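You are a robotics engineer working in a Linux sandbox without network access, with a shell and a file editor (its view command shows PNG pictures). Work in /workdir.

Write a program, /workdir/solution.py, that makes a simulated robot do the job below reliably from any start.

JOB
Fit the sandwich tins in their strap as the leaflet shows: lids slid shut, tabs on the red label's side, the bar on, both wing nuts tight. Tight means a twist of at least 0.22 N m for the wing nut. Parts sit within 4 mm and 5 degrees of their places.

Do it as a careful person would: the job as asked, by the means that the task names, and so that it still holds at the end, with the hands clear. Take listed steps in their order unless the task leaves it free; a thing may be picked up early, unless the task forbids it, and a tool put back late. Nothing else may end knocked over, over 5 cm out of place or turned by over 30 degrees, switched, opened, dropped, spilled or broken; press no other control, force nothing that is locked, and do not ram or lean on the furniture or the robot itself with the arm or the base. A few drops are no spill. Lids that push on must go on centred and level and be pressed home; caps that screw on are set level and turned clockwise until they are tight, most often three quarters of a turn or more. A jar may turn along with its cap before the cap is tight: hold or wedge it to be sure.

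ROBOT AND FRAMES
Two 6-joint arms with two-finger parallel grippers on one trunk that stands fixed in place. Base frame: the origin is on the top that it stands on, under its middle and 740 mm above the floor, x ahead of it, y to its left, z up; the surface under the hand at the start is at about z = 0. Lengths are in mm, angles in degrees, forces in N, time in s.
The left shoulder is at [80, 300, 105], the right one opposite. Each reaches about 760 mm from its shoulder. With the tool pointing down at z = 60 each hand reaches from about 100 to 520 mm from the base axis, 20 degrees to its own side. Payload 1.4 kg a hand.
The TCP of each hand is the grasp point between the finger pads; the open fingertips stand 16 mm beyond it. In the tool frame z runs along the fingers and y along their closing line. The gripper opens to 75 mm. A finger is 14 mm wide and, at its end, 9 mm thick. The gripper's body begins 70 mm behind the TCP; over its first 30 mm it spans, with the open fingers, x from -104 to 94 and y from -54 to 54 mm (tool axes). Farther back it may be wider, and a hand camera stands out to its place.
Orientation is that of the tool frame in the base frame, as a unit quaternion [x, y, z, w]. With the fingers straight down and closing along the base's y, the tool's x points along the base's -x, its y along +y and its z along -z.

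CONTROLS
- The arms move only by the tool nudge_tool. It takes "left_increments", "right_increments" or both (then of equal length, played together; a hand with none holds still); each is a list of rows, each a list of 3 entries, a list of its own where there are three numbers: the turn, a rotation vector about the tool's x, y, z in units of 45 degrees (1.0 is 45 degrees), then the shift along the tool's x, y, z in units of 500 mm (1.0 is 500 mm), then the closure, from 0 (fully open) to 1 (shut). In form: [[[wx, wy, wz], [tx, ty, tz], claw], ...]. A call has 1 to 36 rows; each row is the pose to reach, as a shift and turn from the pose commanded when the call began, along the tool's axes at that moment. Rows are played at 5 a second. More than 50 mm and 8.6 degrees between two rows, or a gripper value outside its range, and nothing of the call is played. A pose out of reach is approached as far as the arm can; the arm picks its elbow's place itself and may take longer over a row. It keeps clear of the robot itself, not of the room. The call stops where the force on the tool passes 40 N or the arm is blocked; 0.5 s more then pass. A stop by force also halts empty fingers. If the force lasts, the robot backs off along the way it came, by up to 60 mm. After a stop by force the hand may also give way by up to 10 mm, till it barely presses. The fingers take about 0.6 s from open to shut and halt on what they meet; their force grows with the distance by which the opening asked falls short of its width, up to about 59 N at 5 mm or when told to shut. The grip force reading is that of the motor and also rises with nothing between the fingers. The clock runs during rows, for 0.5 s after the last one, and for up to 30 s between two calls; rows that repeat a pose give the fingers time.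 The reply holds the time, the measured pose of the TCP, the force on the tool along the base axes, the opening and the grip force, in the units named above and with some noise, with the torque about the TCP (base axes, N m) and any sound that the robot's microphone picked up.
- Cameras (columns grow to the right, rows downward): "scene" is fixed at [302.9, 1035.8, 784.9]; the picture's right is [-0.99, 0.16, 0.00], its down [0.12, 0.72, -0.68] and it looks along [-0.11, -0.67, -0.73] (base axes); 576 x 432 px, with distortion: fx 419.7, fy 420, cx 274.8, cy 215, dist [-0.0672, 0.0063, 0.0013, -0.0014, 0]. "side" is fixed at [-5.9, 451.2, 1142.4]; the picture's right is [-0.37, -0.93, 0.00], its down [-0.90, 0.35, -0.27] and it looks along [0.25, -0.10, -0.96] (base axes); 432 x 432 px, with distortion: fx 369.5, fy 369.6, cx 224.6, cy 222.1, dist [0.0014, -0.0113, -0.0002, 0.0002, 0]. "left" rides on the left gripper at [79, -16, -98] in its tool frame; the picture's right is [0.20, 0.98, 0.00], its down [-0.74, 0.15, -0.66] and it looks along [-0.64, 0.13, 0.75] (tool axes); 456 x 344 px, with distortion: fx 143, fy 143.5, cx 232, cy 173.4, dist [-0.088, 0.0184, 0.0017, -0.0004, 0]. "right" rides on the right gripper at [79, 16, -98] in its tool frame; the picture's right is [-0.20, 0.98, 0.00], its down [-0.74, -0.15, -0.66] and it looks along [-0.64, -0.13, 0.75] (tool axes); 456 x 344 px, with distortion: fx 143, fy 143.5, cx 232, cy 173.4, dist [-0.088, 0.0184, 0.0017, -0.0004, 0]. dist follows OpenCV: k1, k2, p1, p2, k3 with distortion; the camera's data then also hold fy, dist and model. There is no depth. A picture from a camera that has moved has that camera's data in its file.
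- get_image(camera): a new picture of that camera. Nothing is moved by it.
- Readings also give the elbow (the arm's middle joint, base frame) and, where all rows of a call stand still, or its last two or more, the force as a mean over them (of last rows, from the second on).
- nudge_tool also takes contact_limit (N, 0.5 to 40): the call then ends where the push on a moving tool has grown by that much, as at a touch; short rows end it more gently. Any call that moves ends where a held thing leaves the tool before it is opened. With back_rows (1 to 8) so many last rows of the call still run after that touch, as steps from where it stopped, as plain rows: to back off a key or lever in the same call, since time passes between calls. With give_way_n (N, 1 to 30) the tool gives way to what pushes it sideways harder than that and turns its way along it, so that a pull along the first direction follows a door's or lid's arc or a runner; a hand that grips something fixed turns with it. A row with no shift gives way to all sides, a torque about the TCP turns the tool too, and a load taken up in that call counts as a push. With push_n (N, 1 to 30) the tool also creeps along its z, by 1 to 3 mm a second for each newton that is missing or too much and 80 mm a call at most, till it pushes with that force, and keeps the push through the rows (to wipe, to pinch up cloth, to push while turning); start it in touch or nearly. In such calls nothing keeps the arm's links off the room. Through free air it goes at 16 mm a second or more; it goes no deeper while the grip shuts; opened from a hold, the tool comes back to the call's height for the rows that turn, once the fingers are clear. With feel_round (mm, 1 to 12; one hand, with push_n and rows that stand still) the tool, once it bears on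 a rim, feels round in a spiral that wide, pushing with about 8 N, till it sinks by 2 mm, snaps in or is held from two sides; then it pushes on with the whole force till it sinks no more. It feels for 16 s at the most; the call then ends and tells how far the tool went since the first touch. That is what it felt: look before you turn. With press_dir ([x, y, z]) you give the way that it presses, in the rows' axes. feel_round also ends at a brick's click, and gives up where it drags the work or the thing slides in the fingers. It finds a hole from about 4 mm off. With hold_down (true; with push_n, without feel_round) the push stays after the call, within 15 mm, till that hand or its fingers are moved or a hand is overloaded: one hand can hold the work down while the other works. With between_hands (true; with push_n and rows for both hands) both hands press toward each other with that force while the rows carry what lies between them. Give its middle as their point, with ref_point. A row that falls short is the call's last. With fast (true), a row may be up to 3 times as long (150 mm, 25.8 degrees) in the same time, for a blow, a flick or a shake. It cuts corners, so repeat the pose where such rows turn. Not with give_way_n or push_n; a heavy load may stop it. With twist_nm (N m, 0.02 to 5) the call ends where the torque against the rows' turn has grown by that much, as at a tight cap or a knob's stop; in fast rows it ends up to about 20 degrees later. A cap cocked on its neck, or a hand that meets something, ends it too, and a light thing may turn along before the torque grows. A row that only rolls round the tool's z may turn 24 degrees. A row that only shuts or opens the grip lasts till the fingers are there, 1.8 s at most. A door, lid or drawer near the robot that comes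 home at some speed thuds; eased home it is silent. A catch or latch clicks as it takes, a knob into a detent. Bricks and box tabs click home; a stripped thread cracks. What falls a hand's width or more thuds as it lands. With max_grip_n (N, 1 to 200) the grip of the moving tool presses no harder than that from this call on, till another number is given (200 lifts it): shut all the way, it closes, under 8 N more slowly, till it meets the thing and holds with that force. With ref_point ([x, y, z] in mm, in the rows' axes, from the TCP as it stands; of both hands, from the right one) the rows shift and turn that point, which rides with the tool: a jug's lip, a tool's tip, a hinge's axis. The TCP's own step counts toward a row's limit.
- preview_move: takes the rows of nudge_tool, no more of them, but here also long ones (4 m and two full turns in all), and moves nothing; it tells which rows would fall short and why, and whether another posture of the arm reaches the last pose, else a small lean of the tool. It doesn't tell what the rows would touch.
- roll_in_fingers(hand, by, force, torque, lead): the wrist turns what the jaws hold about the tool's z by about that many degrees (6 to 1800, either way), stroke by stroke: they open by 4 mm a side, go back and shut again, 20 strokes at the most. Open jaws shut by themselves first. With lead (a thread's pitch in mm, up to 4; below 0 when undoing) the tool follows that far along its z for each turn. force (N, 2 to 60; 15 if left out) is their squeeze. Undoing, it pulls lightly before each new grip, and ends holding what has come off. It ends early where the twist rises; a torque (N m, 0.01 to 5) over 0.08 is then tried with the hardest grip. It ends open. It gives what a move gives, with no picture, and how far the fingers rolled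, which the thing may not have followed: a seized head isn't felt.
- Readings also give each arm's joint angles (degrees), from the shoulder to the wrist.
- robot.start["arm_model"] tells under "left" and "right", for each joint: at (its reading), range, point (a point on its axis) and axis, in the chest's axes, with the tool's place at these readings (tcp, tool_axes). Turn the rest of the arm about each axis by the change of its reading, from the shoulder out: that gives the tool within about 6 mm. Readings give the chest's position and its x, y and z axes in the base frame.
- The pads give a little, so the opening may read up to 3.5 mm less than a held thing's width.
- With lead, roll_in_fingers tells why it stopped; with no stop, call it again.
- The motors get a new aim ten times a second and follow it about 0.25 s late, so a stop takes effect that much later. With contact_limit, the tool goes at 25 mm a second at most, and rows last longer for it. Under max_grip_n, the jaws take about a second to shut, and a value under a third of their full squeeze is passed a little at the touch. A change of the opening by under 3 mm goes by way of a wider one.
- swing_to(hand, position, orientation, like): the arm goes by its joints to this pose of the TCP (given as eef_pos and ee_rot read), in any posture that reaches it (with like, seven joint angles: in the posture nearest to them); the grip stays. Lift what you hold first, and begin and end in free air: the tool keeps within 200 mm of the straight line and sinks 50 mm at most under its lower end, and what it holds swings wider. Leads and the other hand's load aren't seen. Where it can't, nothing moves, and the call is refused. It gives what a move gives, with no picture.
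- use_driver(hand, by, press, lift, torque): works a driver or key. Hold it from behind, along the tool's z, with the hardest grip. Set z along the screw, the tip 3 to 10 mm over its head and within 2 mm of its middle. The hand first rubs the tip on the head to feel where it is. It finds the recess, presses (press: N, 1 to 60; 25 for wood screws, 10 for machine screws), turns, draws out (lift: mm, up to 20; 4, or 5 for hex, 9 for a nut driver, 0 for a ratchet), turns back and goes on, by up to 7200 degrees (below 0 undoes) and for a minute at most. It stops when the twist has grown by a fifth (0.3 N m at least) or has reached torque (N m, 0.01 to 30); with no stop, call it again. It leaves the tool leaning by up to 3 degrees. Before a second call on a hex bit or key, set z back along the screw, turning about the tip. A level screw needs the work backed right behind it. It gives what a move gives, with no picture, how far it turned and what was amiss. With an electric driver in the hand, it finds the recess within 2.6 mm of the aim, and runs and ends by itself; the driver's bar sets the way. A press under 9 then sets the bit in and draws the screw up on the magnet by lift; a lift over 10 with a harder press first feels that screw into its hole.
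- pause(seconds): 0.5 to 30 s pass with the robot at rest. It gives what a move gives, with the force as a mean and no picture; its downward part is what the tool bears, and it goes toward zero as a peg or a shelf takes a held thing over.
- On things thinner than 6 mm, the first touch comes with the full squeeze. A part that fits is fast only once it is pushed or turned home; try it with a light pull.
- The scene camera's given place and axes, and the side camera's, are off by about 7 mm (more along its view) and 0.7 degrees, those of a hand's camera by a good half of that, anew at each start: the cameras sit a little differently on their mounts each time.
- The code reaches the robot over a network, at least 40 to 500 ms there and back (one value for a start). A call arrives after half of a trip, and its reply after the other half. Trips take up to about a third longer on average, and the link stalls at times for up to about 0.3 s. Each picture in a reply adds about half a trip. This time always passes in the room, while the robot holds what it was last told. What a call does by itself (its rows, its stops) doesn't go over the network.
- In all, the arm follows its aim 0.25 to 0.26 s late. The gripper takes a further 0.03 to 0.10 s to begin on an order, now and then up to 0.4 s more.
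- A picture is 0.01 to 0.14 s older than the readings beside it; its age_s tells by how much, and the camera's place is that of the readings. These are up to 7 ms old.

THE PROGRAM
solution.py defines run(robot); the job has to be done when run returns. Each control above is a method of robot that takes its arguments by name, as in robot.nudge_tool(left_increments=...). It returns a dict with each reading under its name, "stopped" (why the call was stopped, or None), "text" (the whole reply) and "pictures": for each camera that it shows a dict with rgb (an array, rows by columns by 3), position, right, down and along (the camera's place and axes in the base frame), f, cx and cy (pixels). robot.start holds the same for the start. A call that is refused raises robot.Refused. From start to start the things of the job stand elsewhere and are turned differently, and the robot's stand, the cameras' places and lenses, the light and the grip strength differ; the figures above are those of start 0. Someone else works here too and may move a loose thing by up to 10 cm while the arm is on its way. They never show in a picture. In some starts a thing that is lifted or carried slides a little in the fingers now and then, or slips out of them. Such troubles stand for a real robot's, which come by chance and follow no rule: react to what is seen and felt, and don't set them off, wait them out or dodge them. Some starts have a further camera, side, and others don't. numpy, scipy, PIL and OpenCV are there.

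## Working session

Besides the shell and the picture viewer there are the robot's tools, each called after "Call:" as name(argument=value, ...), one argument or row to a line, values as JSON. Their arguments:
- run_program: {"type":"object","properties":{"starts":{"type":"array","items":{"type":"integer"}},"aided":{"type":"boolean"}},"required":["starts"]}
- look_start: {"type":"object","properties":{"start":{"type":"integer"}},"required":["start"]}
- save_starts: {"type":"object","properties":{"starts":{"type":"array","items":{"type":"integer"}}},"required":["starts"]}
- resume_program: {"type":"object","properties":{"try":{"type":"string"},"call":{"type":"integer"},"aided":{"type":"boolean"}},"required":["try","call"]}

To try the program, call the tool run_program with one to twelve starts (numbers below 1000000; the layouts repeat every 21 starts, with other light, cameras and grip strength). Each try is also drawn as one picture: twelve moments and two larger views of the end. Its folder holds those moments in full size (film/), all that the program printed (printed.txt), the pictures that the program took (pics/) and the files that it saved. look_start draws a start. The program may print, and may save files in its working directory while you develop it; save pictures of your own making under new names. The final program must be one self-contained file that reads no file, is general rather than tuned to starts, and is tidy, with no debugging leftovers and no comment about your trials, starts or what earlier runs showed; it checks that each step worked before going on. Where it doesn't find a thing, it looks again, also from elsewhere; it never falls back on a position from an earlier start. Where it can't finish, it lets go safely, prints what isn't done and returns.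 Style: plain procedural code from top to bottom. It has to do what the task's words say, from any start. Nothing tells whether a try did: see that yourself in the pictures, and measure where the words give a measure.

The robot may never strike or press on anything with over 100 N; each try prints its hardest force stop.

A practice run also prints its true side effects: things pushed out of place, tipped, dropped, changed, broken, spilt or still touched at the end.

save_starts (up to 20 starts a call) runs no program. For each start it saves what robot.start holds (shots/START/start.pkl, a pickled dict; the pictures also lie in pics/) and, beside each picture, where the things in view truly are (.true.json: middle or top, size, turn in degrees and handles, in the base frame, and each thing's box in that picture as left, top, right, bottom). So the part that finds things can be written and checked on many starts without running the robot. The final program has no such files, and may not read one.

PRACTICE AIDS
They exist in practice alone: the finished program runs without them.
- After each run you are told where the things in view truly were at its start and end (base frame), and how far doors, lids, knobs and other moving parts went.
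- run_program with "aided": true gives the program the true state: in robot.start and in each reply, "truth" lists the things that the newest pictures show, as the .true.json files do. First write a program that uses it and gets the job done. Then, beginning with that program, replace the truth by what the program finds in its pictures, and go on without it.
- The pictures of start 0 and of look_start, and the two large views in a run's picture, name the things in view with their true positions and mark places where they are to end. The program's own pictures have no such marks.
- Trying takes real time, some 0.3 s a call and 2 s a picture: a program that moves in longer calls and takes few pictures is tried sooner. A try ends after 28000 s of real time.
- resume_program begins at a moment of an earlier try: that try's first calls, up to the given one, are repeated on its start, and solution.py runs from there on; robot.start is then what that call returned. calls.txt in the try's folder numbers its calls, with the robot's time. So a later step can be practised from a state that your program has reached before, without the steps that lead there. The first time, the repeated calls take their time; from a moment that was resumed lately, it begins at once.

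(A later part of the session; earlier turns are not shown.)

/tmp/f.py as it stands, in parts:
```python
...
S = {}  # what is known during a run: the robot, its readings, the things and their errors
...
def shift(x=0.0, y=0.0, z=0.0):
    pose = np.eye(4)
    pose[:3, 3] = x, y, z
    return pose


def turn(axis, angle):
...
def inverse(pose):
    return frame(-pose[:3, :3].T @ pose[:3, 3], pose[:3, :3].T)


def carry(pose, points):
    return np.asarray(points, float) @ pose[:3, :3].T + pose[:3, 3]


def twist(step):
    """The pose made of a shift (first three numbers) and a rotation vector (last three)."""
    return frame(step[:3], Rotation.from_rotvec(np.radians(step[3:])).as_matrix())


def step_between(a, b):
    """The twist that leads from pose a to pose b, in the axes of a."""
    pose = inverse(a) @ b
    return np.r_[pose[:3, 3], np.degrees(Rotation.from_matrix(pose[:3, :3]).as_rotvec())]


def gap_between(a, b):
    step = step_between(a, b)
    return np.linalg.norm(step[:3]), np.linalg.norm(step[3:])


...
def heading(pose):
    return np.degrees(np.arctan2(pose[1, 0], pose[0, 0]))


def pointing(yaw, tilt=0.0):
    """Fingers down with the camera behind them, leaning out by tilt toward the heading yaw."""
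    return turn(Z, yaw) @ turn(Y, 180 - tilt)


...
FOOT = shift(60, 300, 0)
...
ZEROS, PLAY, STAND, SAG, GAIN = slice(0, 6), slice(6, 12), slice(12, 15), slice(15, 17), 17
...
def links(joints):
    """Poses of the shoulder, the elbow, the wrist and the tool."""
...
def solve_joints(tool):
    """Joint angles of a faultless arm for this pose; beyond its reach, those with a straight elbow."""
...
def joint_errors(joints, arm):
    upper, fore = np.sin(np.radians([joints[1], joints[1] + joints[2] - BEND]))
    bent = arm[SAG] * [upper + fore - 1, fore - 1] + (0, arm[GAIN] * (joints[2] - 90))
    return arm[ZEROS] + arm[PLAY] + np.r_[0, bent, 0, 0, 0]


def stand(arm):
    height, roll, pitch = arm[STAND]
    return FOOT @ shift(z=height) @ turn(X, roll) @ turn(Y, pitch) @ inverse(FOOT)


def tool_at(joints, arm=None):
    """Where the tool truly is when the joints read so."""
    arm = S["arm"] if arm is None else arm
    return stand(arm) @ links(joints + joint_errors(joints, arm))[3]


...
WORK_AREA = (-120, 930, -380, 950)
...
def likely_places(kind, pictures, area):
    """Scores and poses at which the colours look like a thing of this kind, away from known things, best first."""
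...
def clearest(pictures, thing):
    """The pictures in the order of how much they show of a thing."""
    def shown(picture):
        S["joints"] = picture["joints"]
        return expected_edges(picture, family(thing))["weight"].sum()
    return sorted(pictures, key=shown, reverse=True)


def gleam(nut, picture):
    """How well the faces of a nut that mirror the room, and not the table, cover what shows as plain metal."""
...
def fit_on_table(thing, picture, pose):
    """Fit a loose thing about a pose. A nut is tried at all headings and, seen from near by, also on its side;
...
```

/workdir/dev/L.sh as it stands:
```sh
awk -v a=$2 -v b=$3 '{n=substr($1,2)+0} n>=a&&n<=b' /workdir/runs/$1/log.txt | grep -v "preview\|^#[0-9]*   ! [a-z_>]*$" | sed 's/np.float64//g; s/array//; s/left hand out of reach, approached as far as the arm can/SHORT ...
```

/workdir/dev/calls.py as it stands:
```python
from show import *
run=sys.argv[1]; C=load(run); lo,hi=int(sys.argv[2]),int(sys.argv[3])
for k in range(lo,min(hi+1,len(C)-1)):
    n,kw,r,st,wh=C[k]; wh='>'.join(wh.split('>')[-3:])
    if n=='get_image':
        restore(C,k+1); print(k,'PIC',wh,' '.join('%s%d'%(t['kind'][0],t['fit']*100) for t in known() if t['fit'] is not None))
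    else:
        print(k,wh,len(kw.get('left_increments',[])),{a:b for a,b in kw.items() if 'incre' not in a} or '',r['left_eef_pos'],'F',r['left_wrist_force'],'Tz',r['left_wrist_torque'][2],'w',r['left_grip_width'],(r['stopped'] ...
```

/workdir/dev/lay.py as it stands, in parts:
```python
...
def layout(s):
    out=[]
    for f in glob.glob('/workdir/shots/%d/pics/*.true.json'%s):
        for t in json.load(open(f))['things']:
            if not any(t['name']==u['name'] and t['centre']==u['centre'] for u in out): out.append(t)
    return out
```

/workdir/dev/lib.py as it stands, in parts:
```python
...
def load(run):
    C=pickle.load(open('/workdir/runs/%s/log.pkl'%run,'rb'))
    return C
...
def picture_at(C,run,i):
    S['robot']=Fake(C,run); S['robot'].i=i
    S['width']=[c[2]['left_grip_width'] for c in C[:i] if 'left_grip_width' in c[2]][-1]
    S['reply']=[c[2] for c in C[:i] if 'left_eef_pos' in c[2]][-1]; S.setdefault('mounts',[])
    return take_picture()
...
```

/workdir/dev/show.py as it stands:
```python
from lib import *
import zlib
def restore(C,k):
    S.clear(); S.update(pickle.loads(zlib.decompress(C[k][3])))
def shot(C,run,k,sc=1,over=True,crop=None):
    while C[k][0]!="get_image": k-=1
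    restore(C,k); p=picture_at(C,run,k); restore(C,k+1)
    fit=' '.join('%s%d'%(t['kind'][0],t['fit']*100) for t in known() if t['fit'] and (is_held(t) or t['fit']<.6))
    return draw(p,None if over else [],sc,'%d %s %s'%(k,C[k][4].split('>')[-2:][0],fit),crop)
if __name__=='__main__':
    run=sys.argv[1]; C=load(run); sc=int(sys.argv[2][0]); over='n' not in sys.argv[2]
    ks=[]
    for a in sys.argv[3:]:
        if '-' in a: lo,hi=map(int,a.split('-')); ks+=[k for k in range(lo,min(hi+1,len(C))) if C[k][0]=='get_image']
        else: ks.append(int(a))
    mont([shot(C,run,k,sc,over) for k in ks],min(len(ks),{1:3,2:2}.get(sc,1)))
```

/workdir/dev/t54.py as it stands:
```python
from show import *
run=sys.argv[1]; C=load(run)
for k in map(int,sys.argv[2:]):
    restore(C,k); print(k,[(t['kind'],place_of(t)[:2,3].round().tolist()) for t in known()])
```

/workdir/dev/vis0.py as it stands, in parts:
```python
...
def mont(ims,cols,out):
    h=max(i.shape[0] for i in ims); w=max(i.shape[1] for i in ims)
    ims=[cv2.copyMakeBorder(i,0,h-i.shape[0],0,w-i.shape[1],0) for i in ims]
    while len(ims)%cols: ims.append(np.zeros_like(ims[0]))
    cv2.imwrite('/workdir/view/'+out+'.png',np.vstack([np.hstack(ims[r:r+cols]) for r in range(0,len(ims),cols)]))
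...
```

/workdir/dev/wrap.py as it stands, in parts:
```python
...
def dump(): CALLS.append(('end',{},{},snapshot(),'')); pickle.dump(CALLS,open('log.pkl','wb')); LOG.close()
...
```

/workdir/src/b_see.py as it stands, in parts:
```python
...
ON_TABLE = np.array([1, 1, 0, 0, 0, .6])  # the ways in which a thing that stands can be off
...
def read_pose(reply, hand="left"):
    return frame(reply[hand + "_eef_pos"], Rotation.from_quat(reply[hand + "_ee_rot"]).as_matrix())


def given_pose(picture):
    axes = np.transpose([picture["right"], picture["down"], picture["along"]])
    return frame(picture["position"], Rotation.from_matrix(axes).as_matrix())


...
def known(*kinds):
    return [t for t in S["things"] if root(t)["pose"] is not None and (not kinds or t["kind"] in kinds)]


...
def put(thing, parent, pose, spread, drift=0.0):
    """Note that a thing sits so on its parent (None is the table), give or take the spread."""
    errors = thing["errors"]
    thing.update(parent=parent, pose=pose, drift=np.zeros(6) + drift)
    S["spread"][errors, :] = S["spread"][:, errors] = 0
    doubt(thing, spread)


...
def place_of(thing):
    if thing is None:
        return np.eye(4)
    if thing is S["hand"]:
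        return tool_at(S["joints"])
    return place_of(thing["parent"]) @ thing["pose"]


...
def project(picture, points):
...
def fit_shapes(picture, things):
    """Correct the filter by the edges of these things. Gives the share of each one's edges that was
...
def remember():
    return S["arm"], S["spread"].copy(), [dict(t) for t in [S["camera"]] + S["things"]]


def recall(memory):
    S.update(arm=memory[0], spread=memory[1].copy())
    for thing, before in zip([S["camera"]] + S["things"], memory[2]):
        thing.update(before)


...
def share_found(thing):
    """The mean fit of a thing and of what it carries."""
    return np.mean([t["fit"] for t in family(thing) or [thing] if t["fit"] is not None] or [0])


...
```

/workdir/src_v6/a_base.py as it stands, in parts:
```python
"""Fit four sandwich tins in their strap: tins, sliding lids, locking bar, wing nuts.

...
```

View /workdir/view/a.png

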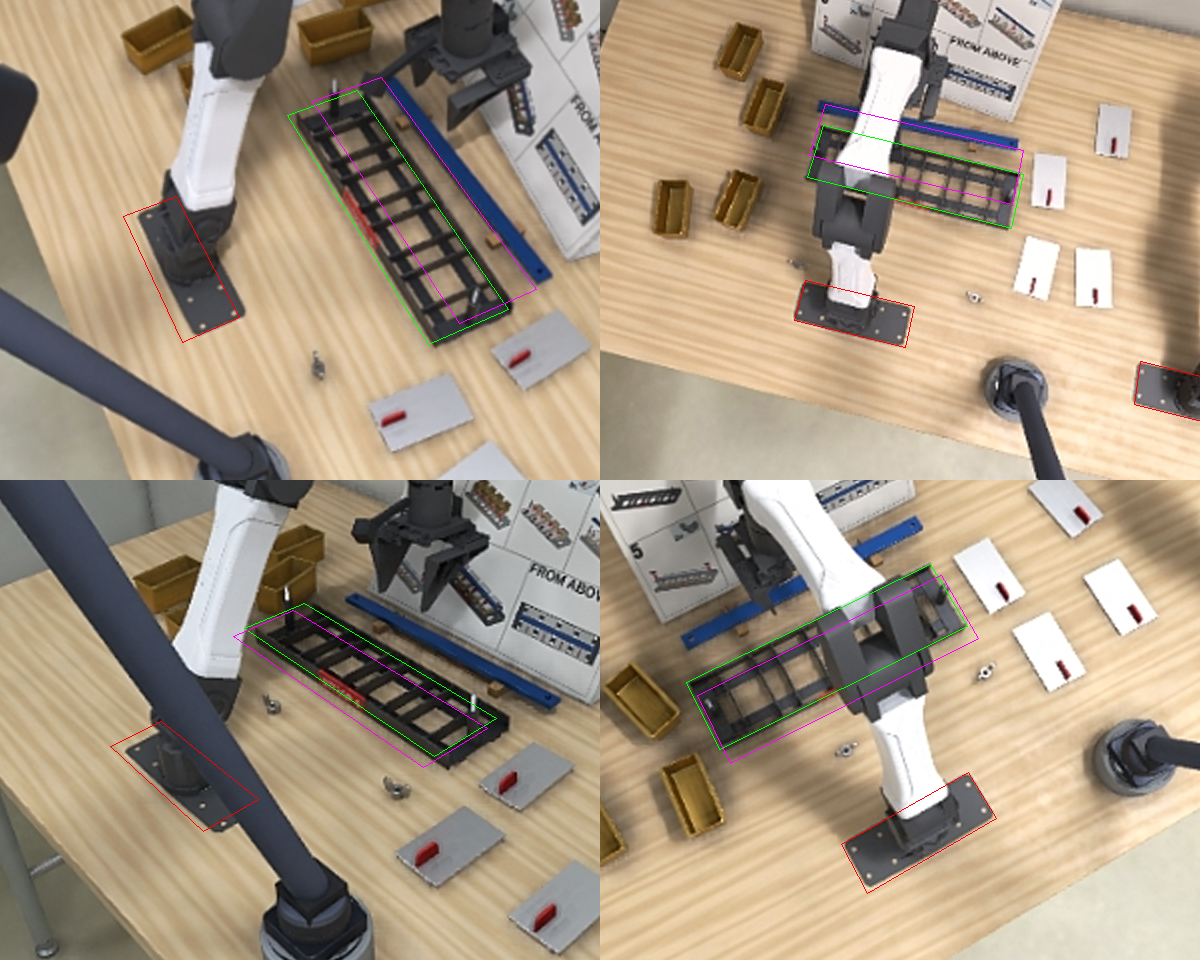

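```bash
cd /workdir/dev; cat t32.py | head -20; grep -c "" ../runs/047_start159/printed.txt; ls ../runs/047_start159/pics | tail -3; cat ../runs/047_start159/pics/005_left.json | head -c 600; ls ../shots/12 ../shots/12/pics; cat ../shots/12/pics/000_side.true.json | head -c 900
```

```text
from show import *
for run in sys.argv[1:]:
    C=load(run); last=None; out=[]
    for k,c in enumerate(C[:-1]):
        if c[0]=='get_image' and k>30:
            restore(C,k+1); st=S['strap']
            if st['pose'] is None or not st['fit']: continue
            p=place_of(st)
            if last is not None:
                d=step_between(last,p)
                if np.abs(d[:2]).max()>4 or abs(d[5])>1.5: out.append('%d %s %s'%(k,c[4].split('>')[2:4],np.round(d[[0,1,5]])))
            last=p
    print(run,*out,sep='\n   ')
1
589_left.png
591_left.json
591_left.png
{"position": [129.0, 174.1, 261.7], "right": [0.6926, 0.7209, -0.024], "down": [0.5116, -0.4675, 0.7208], "along": [0.5085, -0.5116, -0.6926], "f": 143.0, "cx": 232.0, "cy": 173.4, "fy": 143.5, "dist": [-0.088, 0.0184, 0.0017, -0.0004, 0], "model": "radial", "age_s": 0.043}../shots/12:
pics
start.pkl

../shots/12/pics:
000_left.json
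000_left.png
000_left.true.json
000_right.json
000_right.png
000_right.true.json
000_scene.json
000_scene.png
000_scene.true.json
000_side.json
000_side.png
000_side.true.json
{"time_s": 0.0, "things": [{"name": "tin strap", "centre": [326.0, 253.0, 39.0], "size": [384.0, 106.0, 77.0], "yaw": -91.0, "tilt": 0, "foot_top_z": [0.0, 77.0], "box": [162, 198, 225, 269]}, {"name": "sandwich tin", "centre": [204.0, 546.0, 24.0], "size": [56.0, 100.0, 48.0], "yaw": -96.0, "tilt": 0, "foot_top_z": [0.0, 48.0], "box": [200, 266, 250, 297]}, {"name": "sliding lid", "centre": [215.0, -2.0, 13.0], "size": [61.0, 103.0, 25.0], "yaw": -94.0, "tilt": 0, "foot_top_z": [0.0, 25.0], "box": [226, 207, 256, 217]}, {"name": "sandwich tin", "centre": [163.0, 656.0, 24.0], "size": [56.0, 100.0, 48.0], "yaw": -77.0, "tilt": 0, "foot_top_z": [0.0, 48.0], "box": [212, 294, 268, 332]}, {"name": "sliding lid", "centre": [220.0, -103.0, 13.0], "size": [61.0, 103.0, 25.0], "yaw": -80.0, "tilt": 0, "foot_top_z": [0.0, 25.0], "box": [229, 199, 256, 208]}, {"name": "sandwich tin", "centre": [3
```

```bash
cd /workdir/dev; cat > t56.py <<'E'
from show import *
NAMES={'tin strap':'strap','sandwich tin':'tin','sliding lid':'lid','locking bar':'bar','wing nut':'nut'}
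def truth(start):
    out={}
    for f in glob.glob('/workdir/shots/%d/pics/*.true.json'%(start%21)):
        for t in json.load(open(f))['things']:
            if t['name'] in NAMES: out[tuple(t['centre'])]=(NAMES[t['name']],np.array(t['centre'][:2]),t['yaw'])
    return list(out.values())
def world_shift(C,start,k=30):
    restore(C,k); T=truth(start); st=[t for t in T if t[0]=='strap'][0]; c=place_of(S['strap'])[:2,3]-st[1]; pairs=[]
    for t in known('strap','tin','lid','bar','nut'):
        p=place_of(t)[:2,3]+(place_of(t)[:2,0]*-1 if t['kind']=='lid' else 0)
        e=min([x for x in T if x[0]==t['kind']],key=lambda x:np.linalg.norm(p-c-x[1]))
        if np.linalg.norm(p-c-e[1])<25: pairs.append((t,p,e[1],e[2]))
    a=np.array([p[1] for p in pairs]); b=np.array([p[2] for p in pairs]); a0,b0=a-a.mean(0),b-b.mean(0)
    ang=np.degrees(np.arctan2((a0[:,0]*b0[:,1]-a0[:,1]*b0[:,0]).sum(),(a0*b0).sum()))
    G=shift(*b.mean(0))@turn(Z,ang)@shift(*-a.mean(0))
    return G,pairs,np.linalg.norm(carry(G,np.c_[a,a[:,0]*0])[:,:2]-b,axis=1)
if __name__=='__main__':
  for run in sys.argv[1:]:
    C=load(run); start=int(run.split('start')[1]); G,pairs,res=world_shift(C,start); print(run,G[:2,3],heading(G),res)
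    idx=[[t is p[0] for t in S['things']].index(True) for p in pairs]; est0=[place_of(p[0]) for p in pairs]
    true=[shift(*(p[2]+(e[:2,0] if p[0]['kind']=='lid' else 0)),e[2,3])@turn(Z,heading(G@e)) for p,e in zip(pairs,est0)]
    data=[]
    for k,c in enumerate(C[:150]):
        if c[0]!='get_image' or k<7: continue
        restore(C,max(k,30)); pic=picture_at(C,run,k); read=given_pose(pic)@inverse(twist(np.median(S['mounts'],0)))
        restore(C,max(k+1,30)); S['joints']=pic['joints']; mount=S['camera']['pose']; hand=place_of(S['hand'])
        use=[]
        for i,e,tp in zip(idx,est0,true):
            t=S['things'][i]
            if t['parent'] is None and t['pose'] is not None and gap_between(t['pose'],e)[0]<6: use.append(t); t['pose']=inverse(G)@tp
        S['spread'][:]=0; e=S['camera']['errors']
        for _ in range(3):
            S['spread'][e,e]=np.diag(np.array([6,6,6,1.5,1.5,1.5])**2); sh=fit_shapes(pic,use)
        tool=G@place_of(S['camera'])@inverse(mount); sd=np.sqrt(np.diag(S['spread'][e,e]))
        if sd[:3].max()<1.0: data.append((k,read,tool,sd))
    pickle.dump(data,open('/tmp/true_%s.pkl'%run,'wb'))
    for k,read,tool,sd in data[:16]: print(k,solve_joints(read).round(),(tool-read)[:3,3].round(1),(solve_joints(tool)-solve_joints(read)).round(1))
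E
OMP_NUM_THREADS=1 python t56.py 047_start159 047_start156
```

```text
047_start159 [-44.5   -7.02] -0.2802154028651084 [1.08 1.82 1.92 2.69 1.66 2.28 0.42 1.15 0.05 0.67 3.22 3.5 ]
8 [55. -3. 96. 82. 91.  1.] [-17.1 -33.6   3.6] [ 9.1 -3.7  2.4 -7.4  4.3  8.5]
10 [20. -3. 96. 82. 90.  0.] [ -1.2 -14.4   5.6] [ 5.  -6.9  4.7 -6.6  3.5  4.6]
12 [-15.  -3.  96.  82.  90.   0.] [-4.3 10.5  5.1] [-0.7 -8.5  6.1 -6.9  2.5 -1.2]
20 [-45.  -3.  97.  81.  91. -81.] [-16.5  24.   14.4] [-4.7 -6.5  4.2 -7.   1.9 -5.2]
22 [-10.  -3.  97.  82.  91. -80.] [-2.6  5.3 12.9] [ 0.4 -8.6  6.2 -7.2  2.7 -0.3]
29 [-48.  14.  97.  77.  87. -53.] [-17.5  25.7  -0.3] [-4.  -6.7  6.8 -9.2  2.9 -4.6]
32 [-48.  16. 100.  74.  87. -53.] [-16.9  25.6  -0.2] [-3.9 -6.6  6.8 -9.3  2.9 -4.4]
34 [-48.  17. 103.  69.  87. -53.] [-16.9  25.4  -0.5] [-3.9 -6.6  7.1 -9.6  2.9 -4.4]
36 [-48.  17. 104.  68.  87. -53.] [-16.4  25.1  -0.5] [-3.8 -6.7  7.2 -9.7  2.8 -4.4]
39 [-48.  16. 101.  72.  87. -53.] [-16.1  25.5  -0.9] [-3.8 -6.5  6.9 -9.6  2.9 -4.4]
41 [25. 25. 85. 78. 88. 24.] [ -3.4 -16.8  -4.8] [  4.   -7.5   9.2 -10.9   2.6   3.4]
43 [25. 25. 85. 78. 88. 25.] [ -2.4 -15.4  -4.6] [  3.7  -7.4   9.  -10.8   2.6   3.3]
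45 [25. 25. 86. 77. 88. 25.] [ -2.6 -15.6  -4.7] [  3.7  -7.4   9.1 -10.9   2.6   3.4]
47 [25. 26. 91. 72. 87. 25.] [ -2.7 -16.2  -4.4] [  3.9  -7.3   9.  -11.    2.7   3.4]
50 [25. 25. 83. 81. 87. 25.] [ -3.3 -16.9  -5.4] [  4.   -7.4   9.1 -10.9   2.6   3.4]
53 [-64.  32.  72.  84.  87. -51.] [-28.2  29.6  -1.2] [ -4.5  -5.8   7.7 -11.1   2.5  -5. ]
047_start156 [24.44  2.11] 0.33476170901172453 [0.88 1.15 0.87 1.79 0.25 0.98 1.66 0.8  1.43 0.53 1.46 1.38]
8 [55. -3. 96. 82. 90.  0.] [ 3.5 19.2 -2.8] [-3.1  1.6 -0.2  3.8  0.1 -2.4]
10 [20. -4. 97. 82. 90. -1.] [-2.2  7.   0.6] [-1.8  3.3 -2.7  4.1 -0.6 -1.1]
12 [-15.  -3.  96.  82.  90.   1.] [ 0.2 -5.3  1.1] [ 0.1  4.  -3.5  4.3 -1.4  0.9]
20 [-45.  -3.  97.  81.  91. -80.] [  5.9 -14.1  -5.4] [ 1.6  3.4 -2.4  4.1 -2.2  2.5]
26 [ 50.  -4.  97.  81.  91. -81.] [ 3.3 17.1 -5.6] [-3.2  2.5 -1.2  4.1 -0.3 -2.6]
29 [-48.   9. 101.  64.  93. -53.] [  7.  -15.6  -4.6] [ 1.5  3.3 -3.   4.8 -2.2  2.6]
32 [-48.  11. 104.  60.  92. -54.] [  7.5 -16.2  -4. ] [ 1.6  3.3 -3.1  4.8 -2.2  2.6]
34 [-48.  11. 108.  56.  92. -54.] [  7.9 -16.7  -4.1] [ 1.8  3.3 -3.2  4.9 -2.2  2.7]
36 [-48.  12. 108.  55.  92. -53.] [  8.3 -17.   -4.2] [ 1.8  3.4 -3.3  5.  -2.2  2.8]
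39 [-48.  11. 105.  59.  92. -53.] [  7.7 -17.   -5.1] [ 1.7  3.1 -2.7  4.5 -2.3  2.8]
41 [ 26.  12. 100.  63.  91.  23.] [-0.6 10.5 -1. ] [-1.8  3.3 -3.4  4.8 -0.4 -1.1]
43 [ 25.  13. 100.  62.  90.  23.] [-1.2  9.3 -0.7] [-1.5  3.3 -3.4  4.8 -0.3 -1.1]
45 [ 25.  13. 101.  61.  90.  23.] [-1.3  8.8 -0.6] [-1.5  3.3 -3.5  4.8 -0.3 -1. ]
47 [ 25.  12. 102.  61.  90.  23.] [-1.4  9.  -1. ] [-1.5  3.4 -3.5  4.9 -0.3 -1. ]
49 [ 25.  12. 101.  61.  90.  23.] [-1.3  8.9 -0.8] [-1.5  3.4 -3.5  4.9 -0.3 -1. ]
52 [ 25.  14. 106.  55.  90.  23.] [-0.4 10.6 -1. ] [-1.8  3.4 -3.6  5.  -0.4 -1.1]
```

```bash
cd /workdir/dev; cat > t57.py <<'E'
from show import *
from scipy.optimize import least_squares
def fk(j,a): return stand(a)@links(j+joint_errors(j,a))[3]
def model(name,p,read):
    a=np.zeros(18); a[:6]=p[:6]; a[12:18]=p[6:12]; c=shift(*p[12:15])
    if name=='A': return fk(solve_joints(read),a)
    if name=='B1': return c@fk(solve_joints(read),a)
    if name=='B2': return fk(solve_joints(c@read),a)
for run in sys.argv[1:]:
    D=pickle.load(open('/tmp/true_%s.pkl'%run,'rb')); print(run,len(D))
    for name in ('A','B1','B2'):
        def res(p): return np.r_[np.concatenate([step_between(model(name,p,r),t)*(1,1,1,4,4,4) for k,r,t,sd in D]),p*np.r_[np.zeros(6)+.01,.3,1,1,1,1,100,.001,.001,.3]]
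        o=least_squares(res,np.zeros(15),x_scale=np.r_[np.ones(11),.01,5,5,5]); r=o.fun[:-15].reshape(-1,6)/(1,1,1,4,4,4)
        print(name,o.x.round(2),'rms',np.sqrt((r**2).mean(0)).round(2))
E
OMP_NUM_THREADS=1 python t57.py 047_start159 047_start156
```

```text
047_start159 34
A [ -0.56  -5.22   1.89  -4.25   2.2   -0.95 -24.44   1.15  -2.98   3.42  -2.34  -0.01   0.     0.     0.  ] rms [11.18 14.1   3.35  1.72  1.07  0.29]
B1 [  0.4   -0.6   -0.26  -8.49   2.67  -0.15   0.33  -0.01   0.06  -0.06  -0.57  -0.01 -38.57  -6.08   0.33] rms [1.12 1.37 0.59 0.17 0.25 0.13]
B2 [  0.44  -0.59   0.9   -9.03   2.53  -0.11   1.73   0.25  -0.63   0.24   0.07  -0.01 -34.3   -4.57   0.9 ] rms [1.47 1.18 1.02 0.19 0.27 0.14]
047_start156 53
A [ 0.39  3.75 -3.43  4.88 -0.61  1.18 -0.67 -0.46 -0.01 -2.17 -8.56 -0.01  0.    0.    0.  ] rms [7.41 9.07 1.97 0.78 0.58 0.31]
B1 [-0.2   0.87  0.03  5.26 -1.11  0.67 -2.94  0.08 -1.38 -0.22 -2.19 -0.01 22.34  2.76 -2.94] rms [1.41 0.81 0.62 0.18 0.28 0.26]
B2 [-0.21  0.92  0.46  5.03 -1.09  0.66 -6.78  0.12 -1.76  0.01 -0.83 -0.   24.57  2.95  1.38] rms [1.05 0.73 0.65 0.18 0.25 0.27]
```

```bash
cd /workdir/dev; cat > t55.py <<'E'
from show import *
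ims=[]
for run,c in (('047_start159',(-43,-8)),('047_start163',(2,0))):
    C=load(run); ps=C[0][2]['pictures']; restore(C,30); j=solve_joints(read_pose(C[0][2])); a=S['arm']
    for cam in ('scene','side'):
        p=ps[cam]; f=sorted(glob.glob('/workdir/runs/%s/pics/000_%s.png'%(run,cam)))
        im=cv2.imread(f[0]); sc=3; im=cv2.resize(im,None,fx=sc,fy=sc,interpolation=cv2.INTER_CUBIC); V=inverse(given_pose(p))
        im=np.uint8(255*(im/255)**.6)
        T=shift(*c)@tool_at(j)
        for base,L,col in ((shift(*c)@FOOT,[shift(*c)@x for x in links(j+joint_errors(j,a))],(255,0,255)),(FOOT,links(solve_joints(T)),(0,200,0))):
            pts=np.array([base[:3,3],base[:3,3]+(0,0,60)]+[x[:3,3] for x in L]); px=np.int32(project(p,carry(V,pts))*sc)
            cv2.polylines(im,[px],False,col); [cv2.circle(im,tuple(map(int,q)),4,col) for q in px]
        cc=np.int32(project(p,carry(V,[(170,300,190)]))[0]*sc)
        x0,y0=max(cc[0]-300,0),max(cc[1]-260,0); ims.append(im[y0:y0+560,x0:x0+600])
mont(ims,2)
E
python t55.py
```

```text
(no output)
```

View /workdir/view/a.png

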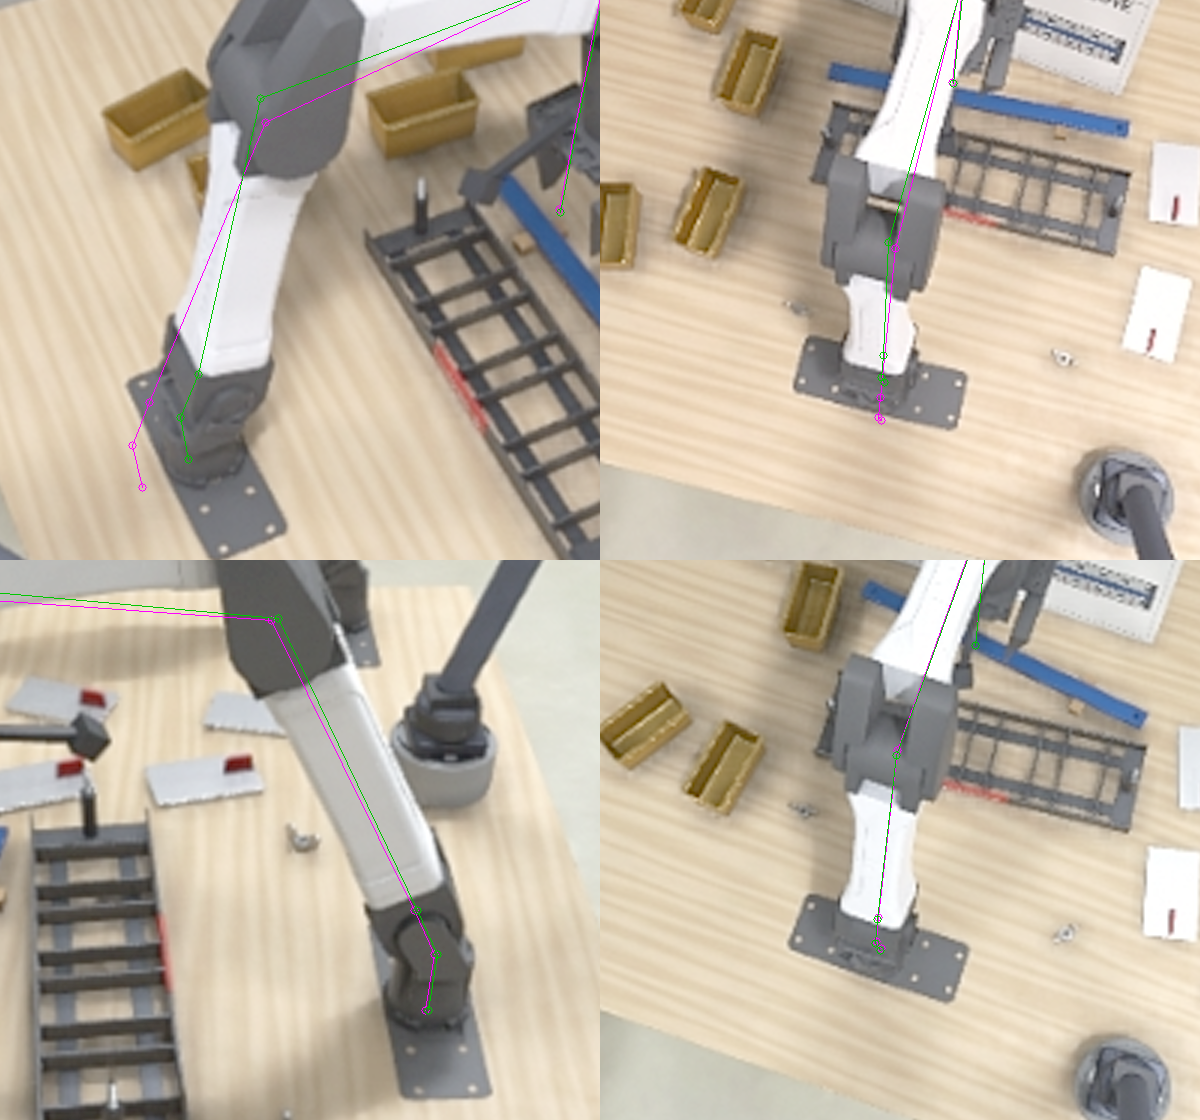

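```bash
cd /workdir/dev; cat > t58.py <<'E'
from t56 import *
from scipy.optimize import least_squares
D={}
for d in sorted(glob.glob('/workdir/runs/0[2-4]*_start*')):
    run=os.path.basename(d); start=int(run.split('start')[1])
    try:
        C=load(run); ks=[k for k,c in enumerate(C) if 'search_table' in c[4]]; k=[k for k in range(ks[0],len(C)) if 'search_table' not in C[k][4]][0]
        G,pairs,res=world_shift(C,start,k)
        if len(S['arm'])==18 and len(pairs)>=10: D[start]=(S['arm'].copy(),G,solve_joints(read_pose(C[0][2])),res.mean())
    except Exception as e: pass
pickle.dump(D,open('/tmp/shifts.pkl','wb')); print(len(D))
E
OMP_NUM_THREADS=1 python t58.py; cat > t59.py <<'E'
from show import *
from scipy.optimize import least_squares
D=pickle.load(open('/tmp/shifts.pkl','rb'))
A=np.array([d[0] for d in D.values()]); print('zeros sd',A[:,:6].std(0),'mean',A[:,:6].mean(0),'max',np.abs(A[:,:6]).max(0)); print(A[:,12:].mean(0),A[:,12:].std(0))
def miss(ref,full=True):
    out=[]
    for s,(a,G,j0,_) in D.items():
        a=a.copy(); a[PLAY]=0
        j=j0 if ref is None else solve_joints(shift(*ref[:3])@pointing(0,ref[3]))
        est=tool_at(j,a)[:3,3]; out.append((carry(G,est)-links(j)[3][:3,3]))
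    return np.array(out)
m=miss(None); print('start pose',m.mean(0),m.std(0))
o=least_squares(lambda r:(miss(r)-miss(r).mean(0))[:,:2].ravel(),[397,298,130,0]); m=miss(o.x); print(o.x,m.mean(0),m.std(0),np.abs(m-m.mean(0)).max(0))
print('yaw',np.std([heading(d[1]) for d in D.values()]))
c=np.array([carry(d[1],(60,300,0))-(60,300,0) for d in D.values()]); print('c',c.mean(0),c.std(0),np.sort(c[:,0]).round())
for ref in ([397,300,130,0],[400,300,60,0],[400,300,0,0],[350,300,100,0]): m=miss(ref); print(ref,m.mean(0),m.std(0))
E
OMP_NUM_THREADS=1 python t59.py
```

```text
56
zeros sd [0.   0.27 0.6  2.17 1.37 1.38] mean [-0.    0.63 -0.24  0.32  0.15 -0.29] max [0.   1.27 2.2  7.54 3.1  3.58]
[-0.79  0.17 -1.06 -0.   -0.01 -0.  ] [0.69 0.12 0.37 0.01 0.   0.  ]
start pose [-1.42 -0.57  3.08] [0.65 0.98 0.99]
[403.71 311.27  91.68  -5.78] [-1.13 -0.3   3.37] [0.54 0.59 1.73] [1.2  1.35 7.34]
yaw 0.40689291340532424
c [ 1.1  -2.02  0.  ] [11.77  2.46  0.  ] [-43. -42. -14. -14. -14. -10. -10.  -9.  -9.  -9.  -4.  -2.  -2.  -2.  -2.  -2.  -0.   0.   1.   1.   1.   1.   1.   1.   1.   1.   2.   2.   2.   2.   3.   3.   3.   4.   4.   4.   4.   4.   5.
   5.   7.   7.   7.   7.   8.   8.   8.   9.  10.  10.  12.  13.  22.  22.  23.  23.]
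[397, 300, 130, 0] [-1.5  -0.43  3.24] [0.54 0.7  0.69]
[400, 300, 60, 0] [-0.63 -0.21  3.33] [0.86 0.64 0.7 ]
[400, 300, 0, 0] [ 0.1  -0.03  3.31] [1.23 0.6  0.8 ]
[350, 300, 100, 0] [-0.96 -0.53  3.  ] [0.76 0.73 0.55]
```

```bash
cd /workdir/dev; python t32.py 047_start159; python calls.py 047_start159 151 154 | cut -c1-200; bash L.sh 047_start160 540 590 170; python calls.py 047_start160 560 584 | cut -c1-200; python - <<'E'
import pickle,numpy as np
np.set_printoptions(precision=1,suppress=True,linewidth=200)
D=pickle.load(open('/tmp/shifts.pkl','rb'))
for s in sorted(D,key=lambda s:(s%21,s)): print(s%21,s,D[s][0][[3,4,5]],end=' | ')
E
```

```text
047_start159
   168 ['bring', 'look_around'] [16. -2. -5.]
151 PIC pick>see_held>look t84
152 seat_tin>bring>carry_low 36  [227.5, 429.1, 49.4] F [0.6, 0.4, -0.1] Tz -0.01 w 55.6 
153 seat_tin>bring>carry_low 5  [284.4, 428.4, 49.2] F [-4.5, -0.1, -1.6] Tz -0.1 w 55.6 
154 PIC bring>see_held>look s37 t37 t84 b40
#541 regrip 35 89.73 [  -0.3 -179.8   62.2   -0.    -0.2  -92.2] 0.74
#547 regrip 35 90.37 [  -0.2 -179.9   61.9   -0.    -0.1  -91.5] 0.77
#553 regrip 35 91.88 [  -0.3 -179.9   61.8   -0.    -0.3  -90. ] 0.75
#559 regrip 35 90.39 [  -0.2 -179.9   61.1   -0.1   -0.3  -91.4] 0.75
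#565 regrip 35 89.75 [  -0.1 -180.1   60.1    0.1   -0.   -92.2] 0.72
#568   ! fit_nut>tighten_nut stopped in row 19 (left hand): the torque grew by the amount asked
#574 wring -19.51 53.9 [ 0. 12. 16. 21. 18. 28. 35.]
#577 tight True 12 [   0.1 -180.1   60.8    0.     0.1  -36. ] 0.67
#577 NO PLAN nut [517.3 233.9   0.    0.    0.  -74.6]
#583 FALLEN nut [(0.69), (0.71), (0.06), (0.06)] [ 704.9  162.3    0.    -0.    -0.  -176.9]
#583 NO PLAN nut [ 704.9  162.3    0.    -0.    -0.  -176.9]
#589 FALLEN nut [(0.69), (0.6), (0.7), (0.36)] [701.2 155.5   0.    0.    0.  -57. ]
#589 NO PLAN nut [701.2 155.5   0.    0.    0.  -57. ]
560 tighten_nut>regrip_nut>move 1  [276.7, 73.5, 83.6] F [0.6, -0.6, -0.9] Tz -0.02 w 49.6 
561 regrip_nut>close_on>set_opening 4 {'max_grip_n': 65} [276.7, 73.8, 83.1] F [1.1, -1.8, 0.2] Tz 0.0 w 33.7 
562 complete>fit_nut>tighten_nut 31 {'twist_nm': 0.2} [273.1, 71.5, 84.2] F [1.1, -3.3, 3.1] Tz 0.08 w 33.7 
563 tighten_nut>leave_on_stud>set_opening 4  [272.2, 70.8, 83.9] F [0.1, -1.4, 1.0] Tz -0.01 w 49.8 
564 fit_nut>tighten_nut>regrip_nut 31  [277.4, 75.6, 83.2] F [-0.8, 0.9, 0.1] Tz -0.02 w 49.8 
565 PIC tighten_nut>regrip_nut>look s68 l70 l73 l73 b85 n72
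566 tighten_nut>regrip_nut>move 1  [275.5, 73.4, 82.3] F [0.1, 0.3, 0.7] Tz 0.0 w 49.8 
567 regrip_nut>close_on>set_opening 4 {'max_grip_n': 65} [276.5, 73.8, 81.6] F [-0.4, 1.7, -0.6] Tz 0.01 w 33.6 
568 complete>fit_nut>tighten_nut 30 {'twist_nm': 0.2} [273.9, 69.4, 82.6] F [-0.8, 0.9, 0.3] Tz -0.07 w 33.6 stopped in row 19 (left hand): the torque grew by the amount
569 fit_nut>tighten_nut>wring_nut 4  [273.4, 69.0, 82.7] F [1.5, -1.0, 1.4] Tz 0.16 w 33.6 
570 fit_nut>tighten_nut>wring_nut 4  [273.2, 68.9, 82.8] F [1.6, -1.0, 1.3] Tz 0.2 w 33.6 
571 fit_nut>tighten_nut>wring_nut 4  [273.1, 68.9, 82.8] F [2.1, -0.6, 1.3] Tz 0.25 w 33.6 
572 fit_nut>tighten_nut>wring_nut 4  [272.8, 69.2, 82.8] F [0.0, -1.5, 2.7] Tz 0.22 w 33.6 
573 fit_nut>tighten_nut>wring_nut 4  [272.6, 69.5, 82.8] F [0.5, -0.8, 0.2] Tz 0.32 w 33.6 
574 fit_nut>tighten_nut>wring_nut 4  [272.7, 69.3, 82.9] F [2.4, -0.4, 0.4] Tz 0.39 w 33.6 
575 tighten_nut>leave_on_stud>set_opening 4  [272.7, 70.6, 83.3] F [1.2, -1.4, 0.9] Tz 0.0 w 49.4 
576 fit_nut>tighten_nut>move 3  [272.0, 71.9, 117.1] F [-0.3, 1.1, -0.2] Tz 0.03 w 49.4 
577 PIC fit_nut>tighten_nut>look s53 l80 l84 l84 b76 n66
578 look_around>pictures_from>travel 10  [316.9, 156.0, 172.9] F [0.3, 0.1, -0.7] Tz -0.01 w 49.4 
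579 PIC fetch>look_around>pictures_from s53 l80 l84 l84 b76 n66
580 fetch>look_around>pictures_from 7  [347.7, 372.8, 171.3] F [-0.4, -0.2, -0.3] Tz 0.05 w 49.4 
581 PIC fetch>look_around>pictures_from s53 l80 l84 l84 b76 n66
582 fetch>look_around>pictures_from 4  [352.6, 261.5, 172.3] F [-0.1, 0.5, 0.1] Tz -0.01 w 49.4 
583 PIC fetch>look_around>pictures_from s53 l80 l84 l84 b76 n66
584 look_around>pictures_from>travel 5  [306.9, 140.1, 172.2] F [0.3, -0.6, 0.4] Tz -0.02 w 49.4 
0 0 [-2.4  1.3  0.5] | 0 126 [-2.7  1.4  0.8] | 0 147 [-2.6  1.3  0.7] | 1 127 [ 1.6 -1.2  1.1] | 1 148 [ 1.6 -1.3  1.2] | 2 2 [ 0.1  0.4 -2.3] | 2 23 [ 0.2  0.4 -2.1] | 2 44 [ 0.1  0.4 -2. ] | 2 65 [ 0.   0.5 -2.1] | 2 128 [ 0.2  0.3 -2.2] | 2 149 [ 0.1  0.5 -2.4] | 3 129 [ 1.9 -1.3  0.3] | 3 150 [ 1.9 -1.2  0.4] | 4 130 [ 0.1  1.5 -0.3] | 4 151 [-0.   1.6 -0.1] | 5 5 [-1.6  0.2  0.9] | 5 26 [-1.6  0.3  1. ] | 5 47 [-1.6  0.3  0.8] | 5 131 [-1.7  0.3  1.2] | 5 152 [-1.8  0.2  1.2] | 6 132 [-0.6 -2.2 -2.1] | 7 133 [2.  0.6 3.6] | 7 154 [2.2 0.7 3.6] | 8 8 [0.2 1.4 1. ] | 8 155 [0.2 1.4 1.1] | 9 9 [ 4.3 -1.2  0.5] | 9 51 [ 4.2 -1.3  0.4] | 9 135 [ 4.3 -1.3  0.5] | 9 156 [ 4.2 -1.3  0.6] | 10 10 [-0.2  2.8 -1.3] | 10 115 [-0.2  2.9 -1.1] | 10 157 [-0.2  2.9 -1.2] | 11 137 [ 1.  -3.   2.2] | 11 158 [ 1.  -3.1  2. ] | 12 117 [-7.5  2.5 -0.1] | 12 159 [-7.5  2.5 -0.2] | 13 139 [ 0.9 -1.7 -1.5] | 13 160 [ 0.8 -1.6 -1.4] | 14 119 [-0.1 -1.5 -0.6] | 14 161 [-0.1 -1.4 -0.8] | 15 141 [-0.   0.1 -1.6] | 15 162 [-0.1  0.1 -1.6] | 16 121 [ 1.   0.2 -1.3] | 16 142 [ 0.9  0.2 -1.2] | 16 163 [ 1.   0.3 -1.3] | 17 122 [ 0.6 -0.7 -1.3] | 17 143 [ 0.7 -0.6 -0.9] | 17 164 [ 0.8 -0.8 -1.4] | 18 18 [ 1.3  1.1 -1.1] | 18 123 [ 1.4  1.1 -1.1] | 18 144 [ 1.4  1.1 -1. ] | 18 165 [ 1.5  1.  -1.3] | 19 124 [ 0.8  0.4 -1.1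] | 19 145 [ 0.8  0.3 -1.2] | 20 125 [ 2.5  0.1 -0.3] | 20 146 [ 2.5  0.2 -0.1] | 
```

```bash
cd /workdir/dev; python t54.py 047_start160 27 577; bash L.sh 047_start160 0 40 170; cat t46.py; python show.py 047_start160 1 7-26
```

```text
27 [('strap', [397.0, 197.0]), ('leaflet', [561.0, 40.0]), ('tin', [525.0, 540.0]), ('tin', [724.0, 252.0]), ('tin', [579.0, 388.0]), ('tin', [708.0, 458.0]), ('lid', [118.0, -46.0]), ('lid', [225.0, -185.0]), ('lid', [171.0, 44.0]), ('lid', [276.0, -85.0]), ('bar', [476.0, 118.0]), ('nut', [237.0, 251.0]), ('nut', [521.0, 232.0])]
577 [('strap', [396.0, 199.0]), ('leaflet', [561.0, 40.0]), ('tin', [308.0, 111.0]), ('tin', [426.0, 228.0]), ('tin', [366.0, 169.0]), ('tin', [485.0, 284.0]), ('lid', [364.0, 168.0]), ('lid', [483.0, 284.0]), ('lid', [307.0, 112.0]), ('lid', [425.0, 227.0]), ('bar', [396.0, 199.0]), ('nut', [267.0, 73.0]), ('nut', [517.0, 234.0])]
#26 plan tin 523 [(130, 3.2, 90, True)]
#38 grip tin [ 0.8  0.5  1.2  0.   0.3 -0.1] 0.85 [2.4, 2.1, 0.2]
from show import *
import lib
lib.say=lambda *a,**k:None
def one(run,n=10):
    C=load(run); ks=[k for k,c in enumerate(C) if c[0]=='get_image' and 'search_table' in c[4]][:10]
    restore(C,ks[-1]+1); pics=[picture_at(C,run,k) for k in ks]; out=run
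    if os.environ.get('FIRST'):
        for t in S['things'][2:]: t['pose']=None
    for kind in sys.argv[1].split(','):
        ts=[t for t in S['things'] if t['kind']==kind]; was=[t['pose'] for t in ts]
        for t in ts: t['pose']=None
        lib.LEAST_SCORE=.02
        pl=likely_places(kind,pics,WORK_AREA)[:len(ts)+2]
        out+=' %s '%kind+' '.join('%.2f%s'%(s,'' if any(w is not None and np.linalg.norm((w-p)[:2,3])<25 for w in was) else '?') for s,p in pl)
        for t,w in zip(ts,was): t['pose']=w
    print(out,flush=True); return pics
if __name__=='__main__':
  for run in sys.argv[2:]:
    try: one(run)
    except Exception as e: print(run,'ERR',repr(e)[:60])
```

View /workdir/view/a.png

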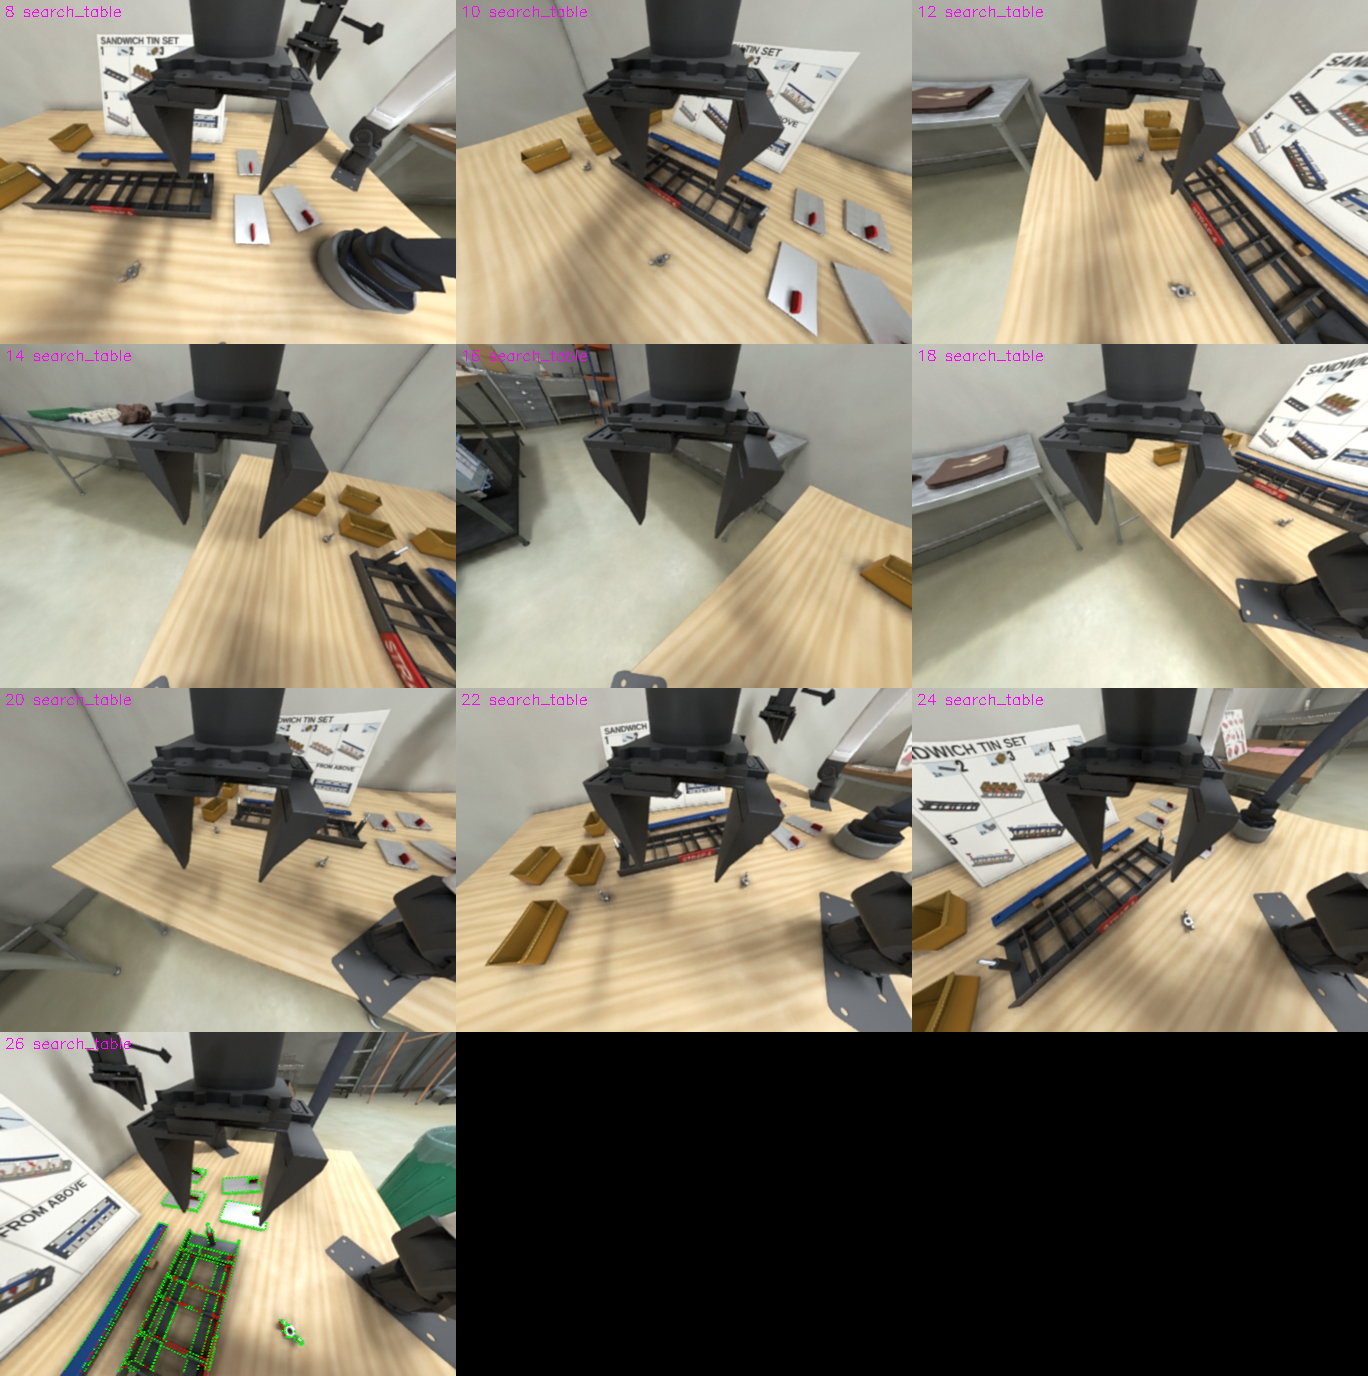

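```bash
cd /workdir/dev; cat > t60.py <<'E'
from t56 import *
import lib
for run in sys.argv[1:]:
    C=load(run); start=int(run.split('start')[1]); ks=[k for k,c in enumerate(C) if c[0]=='get_image' and 'search_table' in c[4]][:10]
    G,pairs,res=world_shift(C,start,ks[-1]+1); pics=[picture_at(C,run,k) for k in ks]; T=[t[1] for t in truth(start) if t[0]=='nut']
    nuts=known('nut')
    for t in nuts: t['pose']=None
    m=remember(); out=run[4:]+' '
    for s,p in likely_places('nut',pics,WORK_AREA)[:5]:
        recall(m); n=nuts[0]; put(n,None,p,7*ON_TABLE); real=min(np.linalg.norm((G@p)[:2,3]-t) for t in T)<25; line=''
        for pic in clearest(pics,n)[:3]:
            recall(m); ok=fit_on_table(n,pic,p); line+=' %d/%d'%(share_found(n)*100,100*gleam(n,pic))
        out+='| %s%.2f%s'%('' if real else 'FALSE%s '%p[:2,3].round(),s,line)
    print(out,flush=True)
E
OMP_NUM_THREADS=1 python t60.py 047_start160 047_start158 047_start162 038_start139
```

```text
start160 | 0.86 76/91 77/80 80/85| FALSE[225. 721.] 0.70 35/56 17/17 0/0| 0.65 64/77 79/72 80/71| FALSE[240. 751.] 0.62 19/35 32/17 0/0| FALSE[519. 229.] 0.62 47/20 50/16 0/22
start158 | 0.89 69/86 68/73 73/76| 0.69 77/80 65/87 78/84| FALSE[582. 286.] 0.54 35/20 0/16 30/18| FALSE[ -84. -266.] 0.54 44/26 46/17 34/23| FALSE[528. 232.] 0.53 45/15 29/14 0/30
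start162 | 0.78 83/90 78/68 84/91| 0.73 80/91 81/93 80/90| FALSE[222. 721.] 0.71 48/55 16/23 0/0| FALSE[240. 754.] 0.69 17/38 20/20 0/0| FALSE[258. 781.] 0.65 34/22 25/13 0/0Traceback (most recent call last):
  File "/workdir/dev/t60.py", line 4, in <module>
    C=load(run); start=int(run.split('start')[1]); ks=[k for k,c in enumerate(C) if c[0]=='get_image' and 'search_table' in c[4]][:10]
  File "/workdir/dev/lib.py", line 5, in load
    C=pickle.load(open('/workdir/runs/%s/log.pkl'%run,'rb'))
                  ~~~~^^^^^^^^^^^^^^^^^^^^^^^^^^^^^^^^^^^^^
FileNotFoundError: [Errno 2] No such file or directory: '/workdir/runs/038_start139/log.pkl'
```

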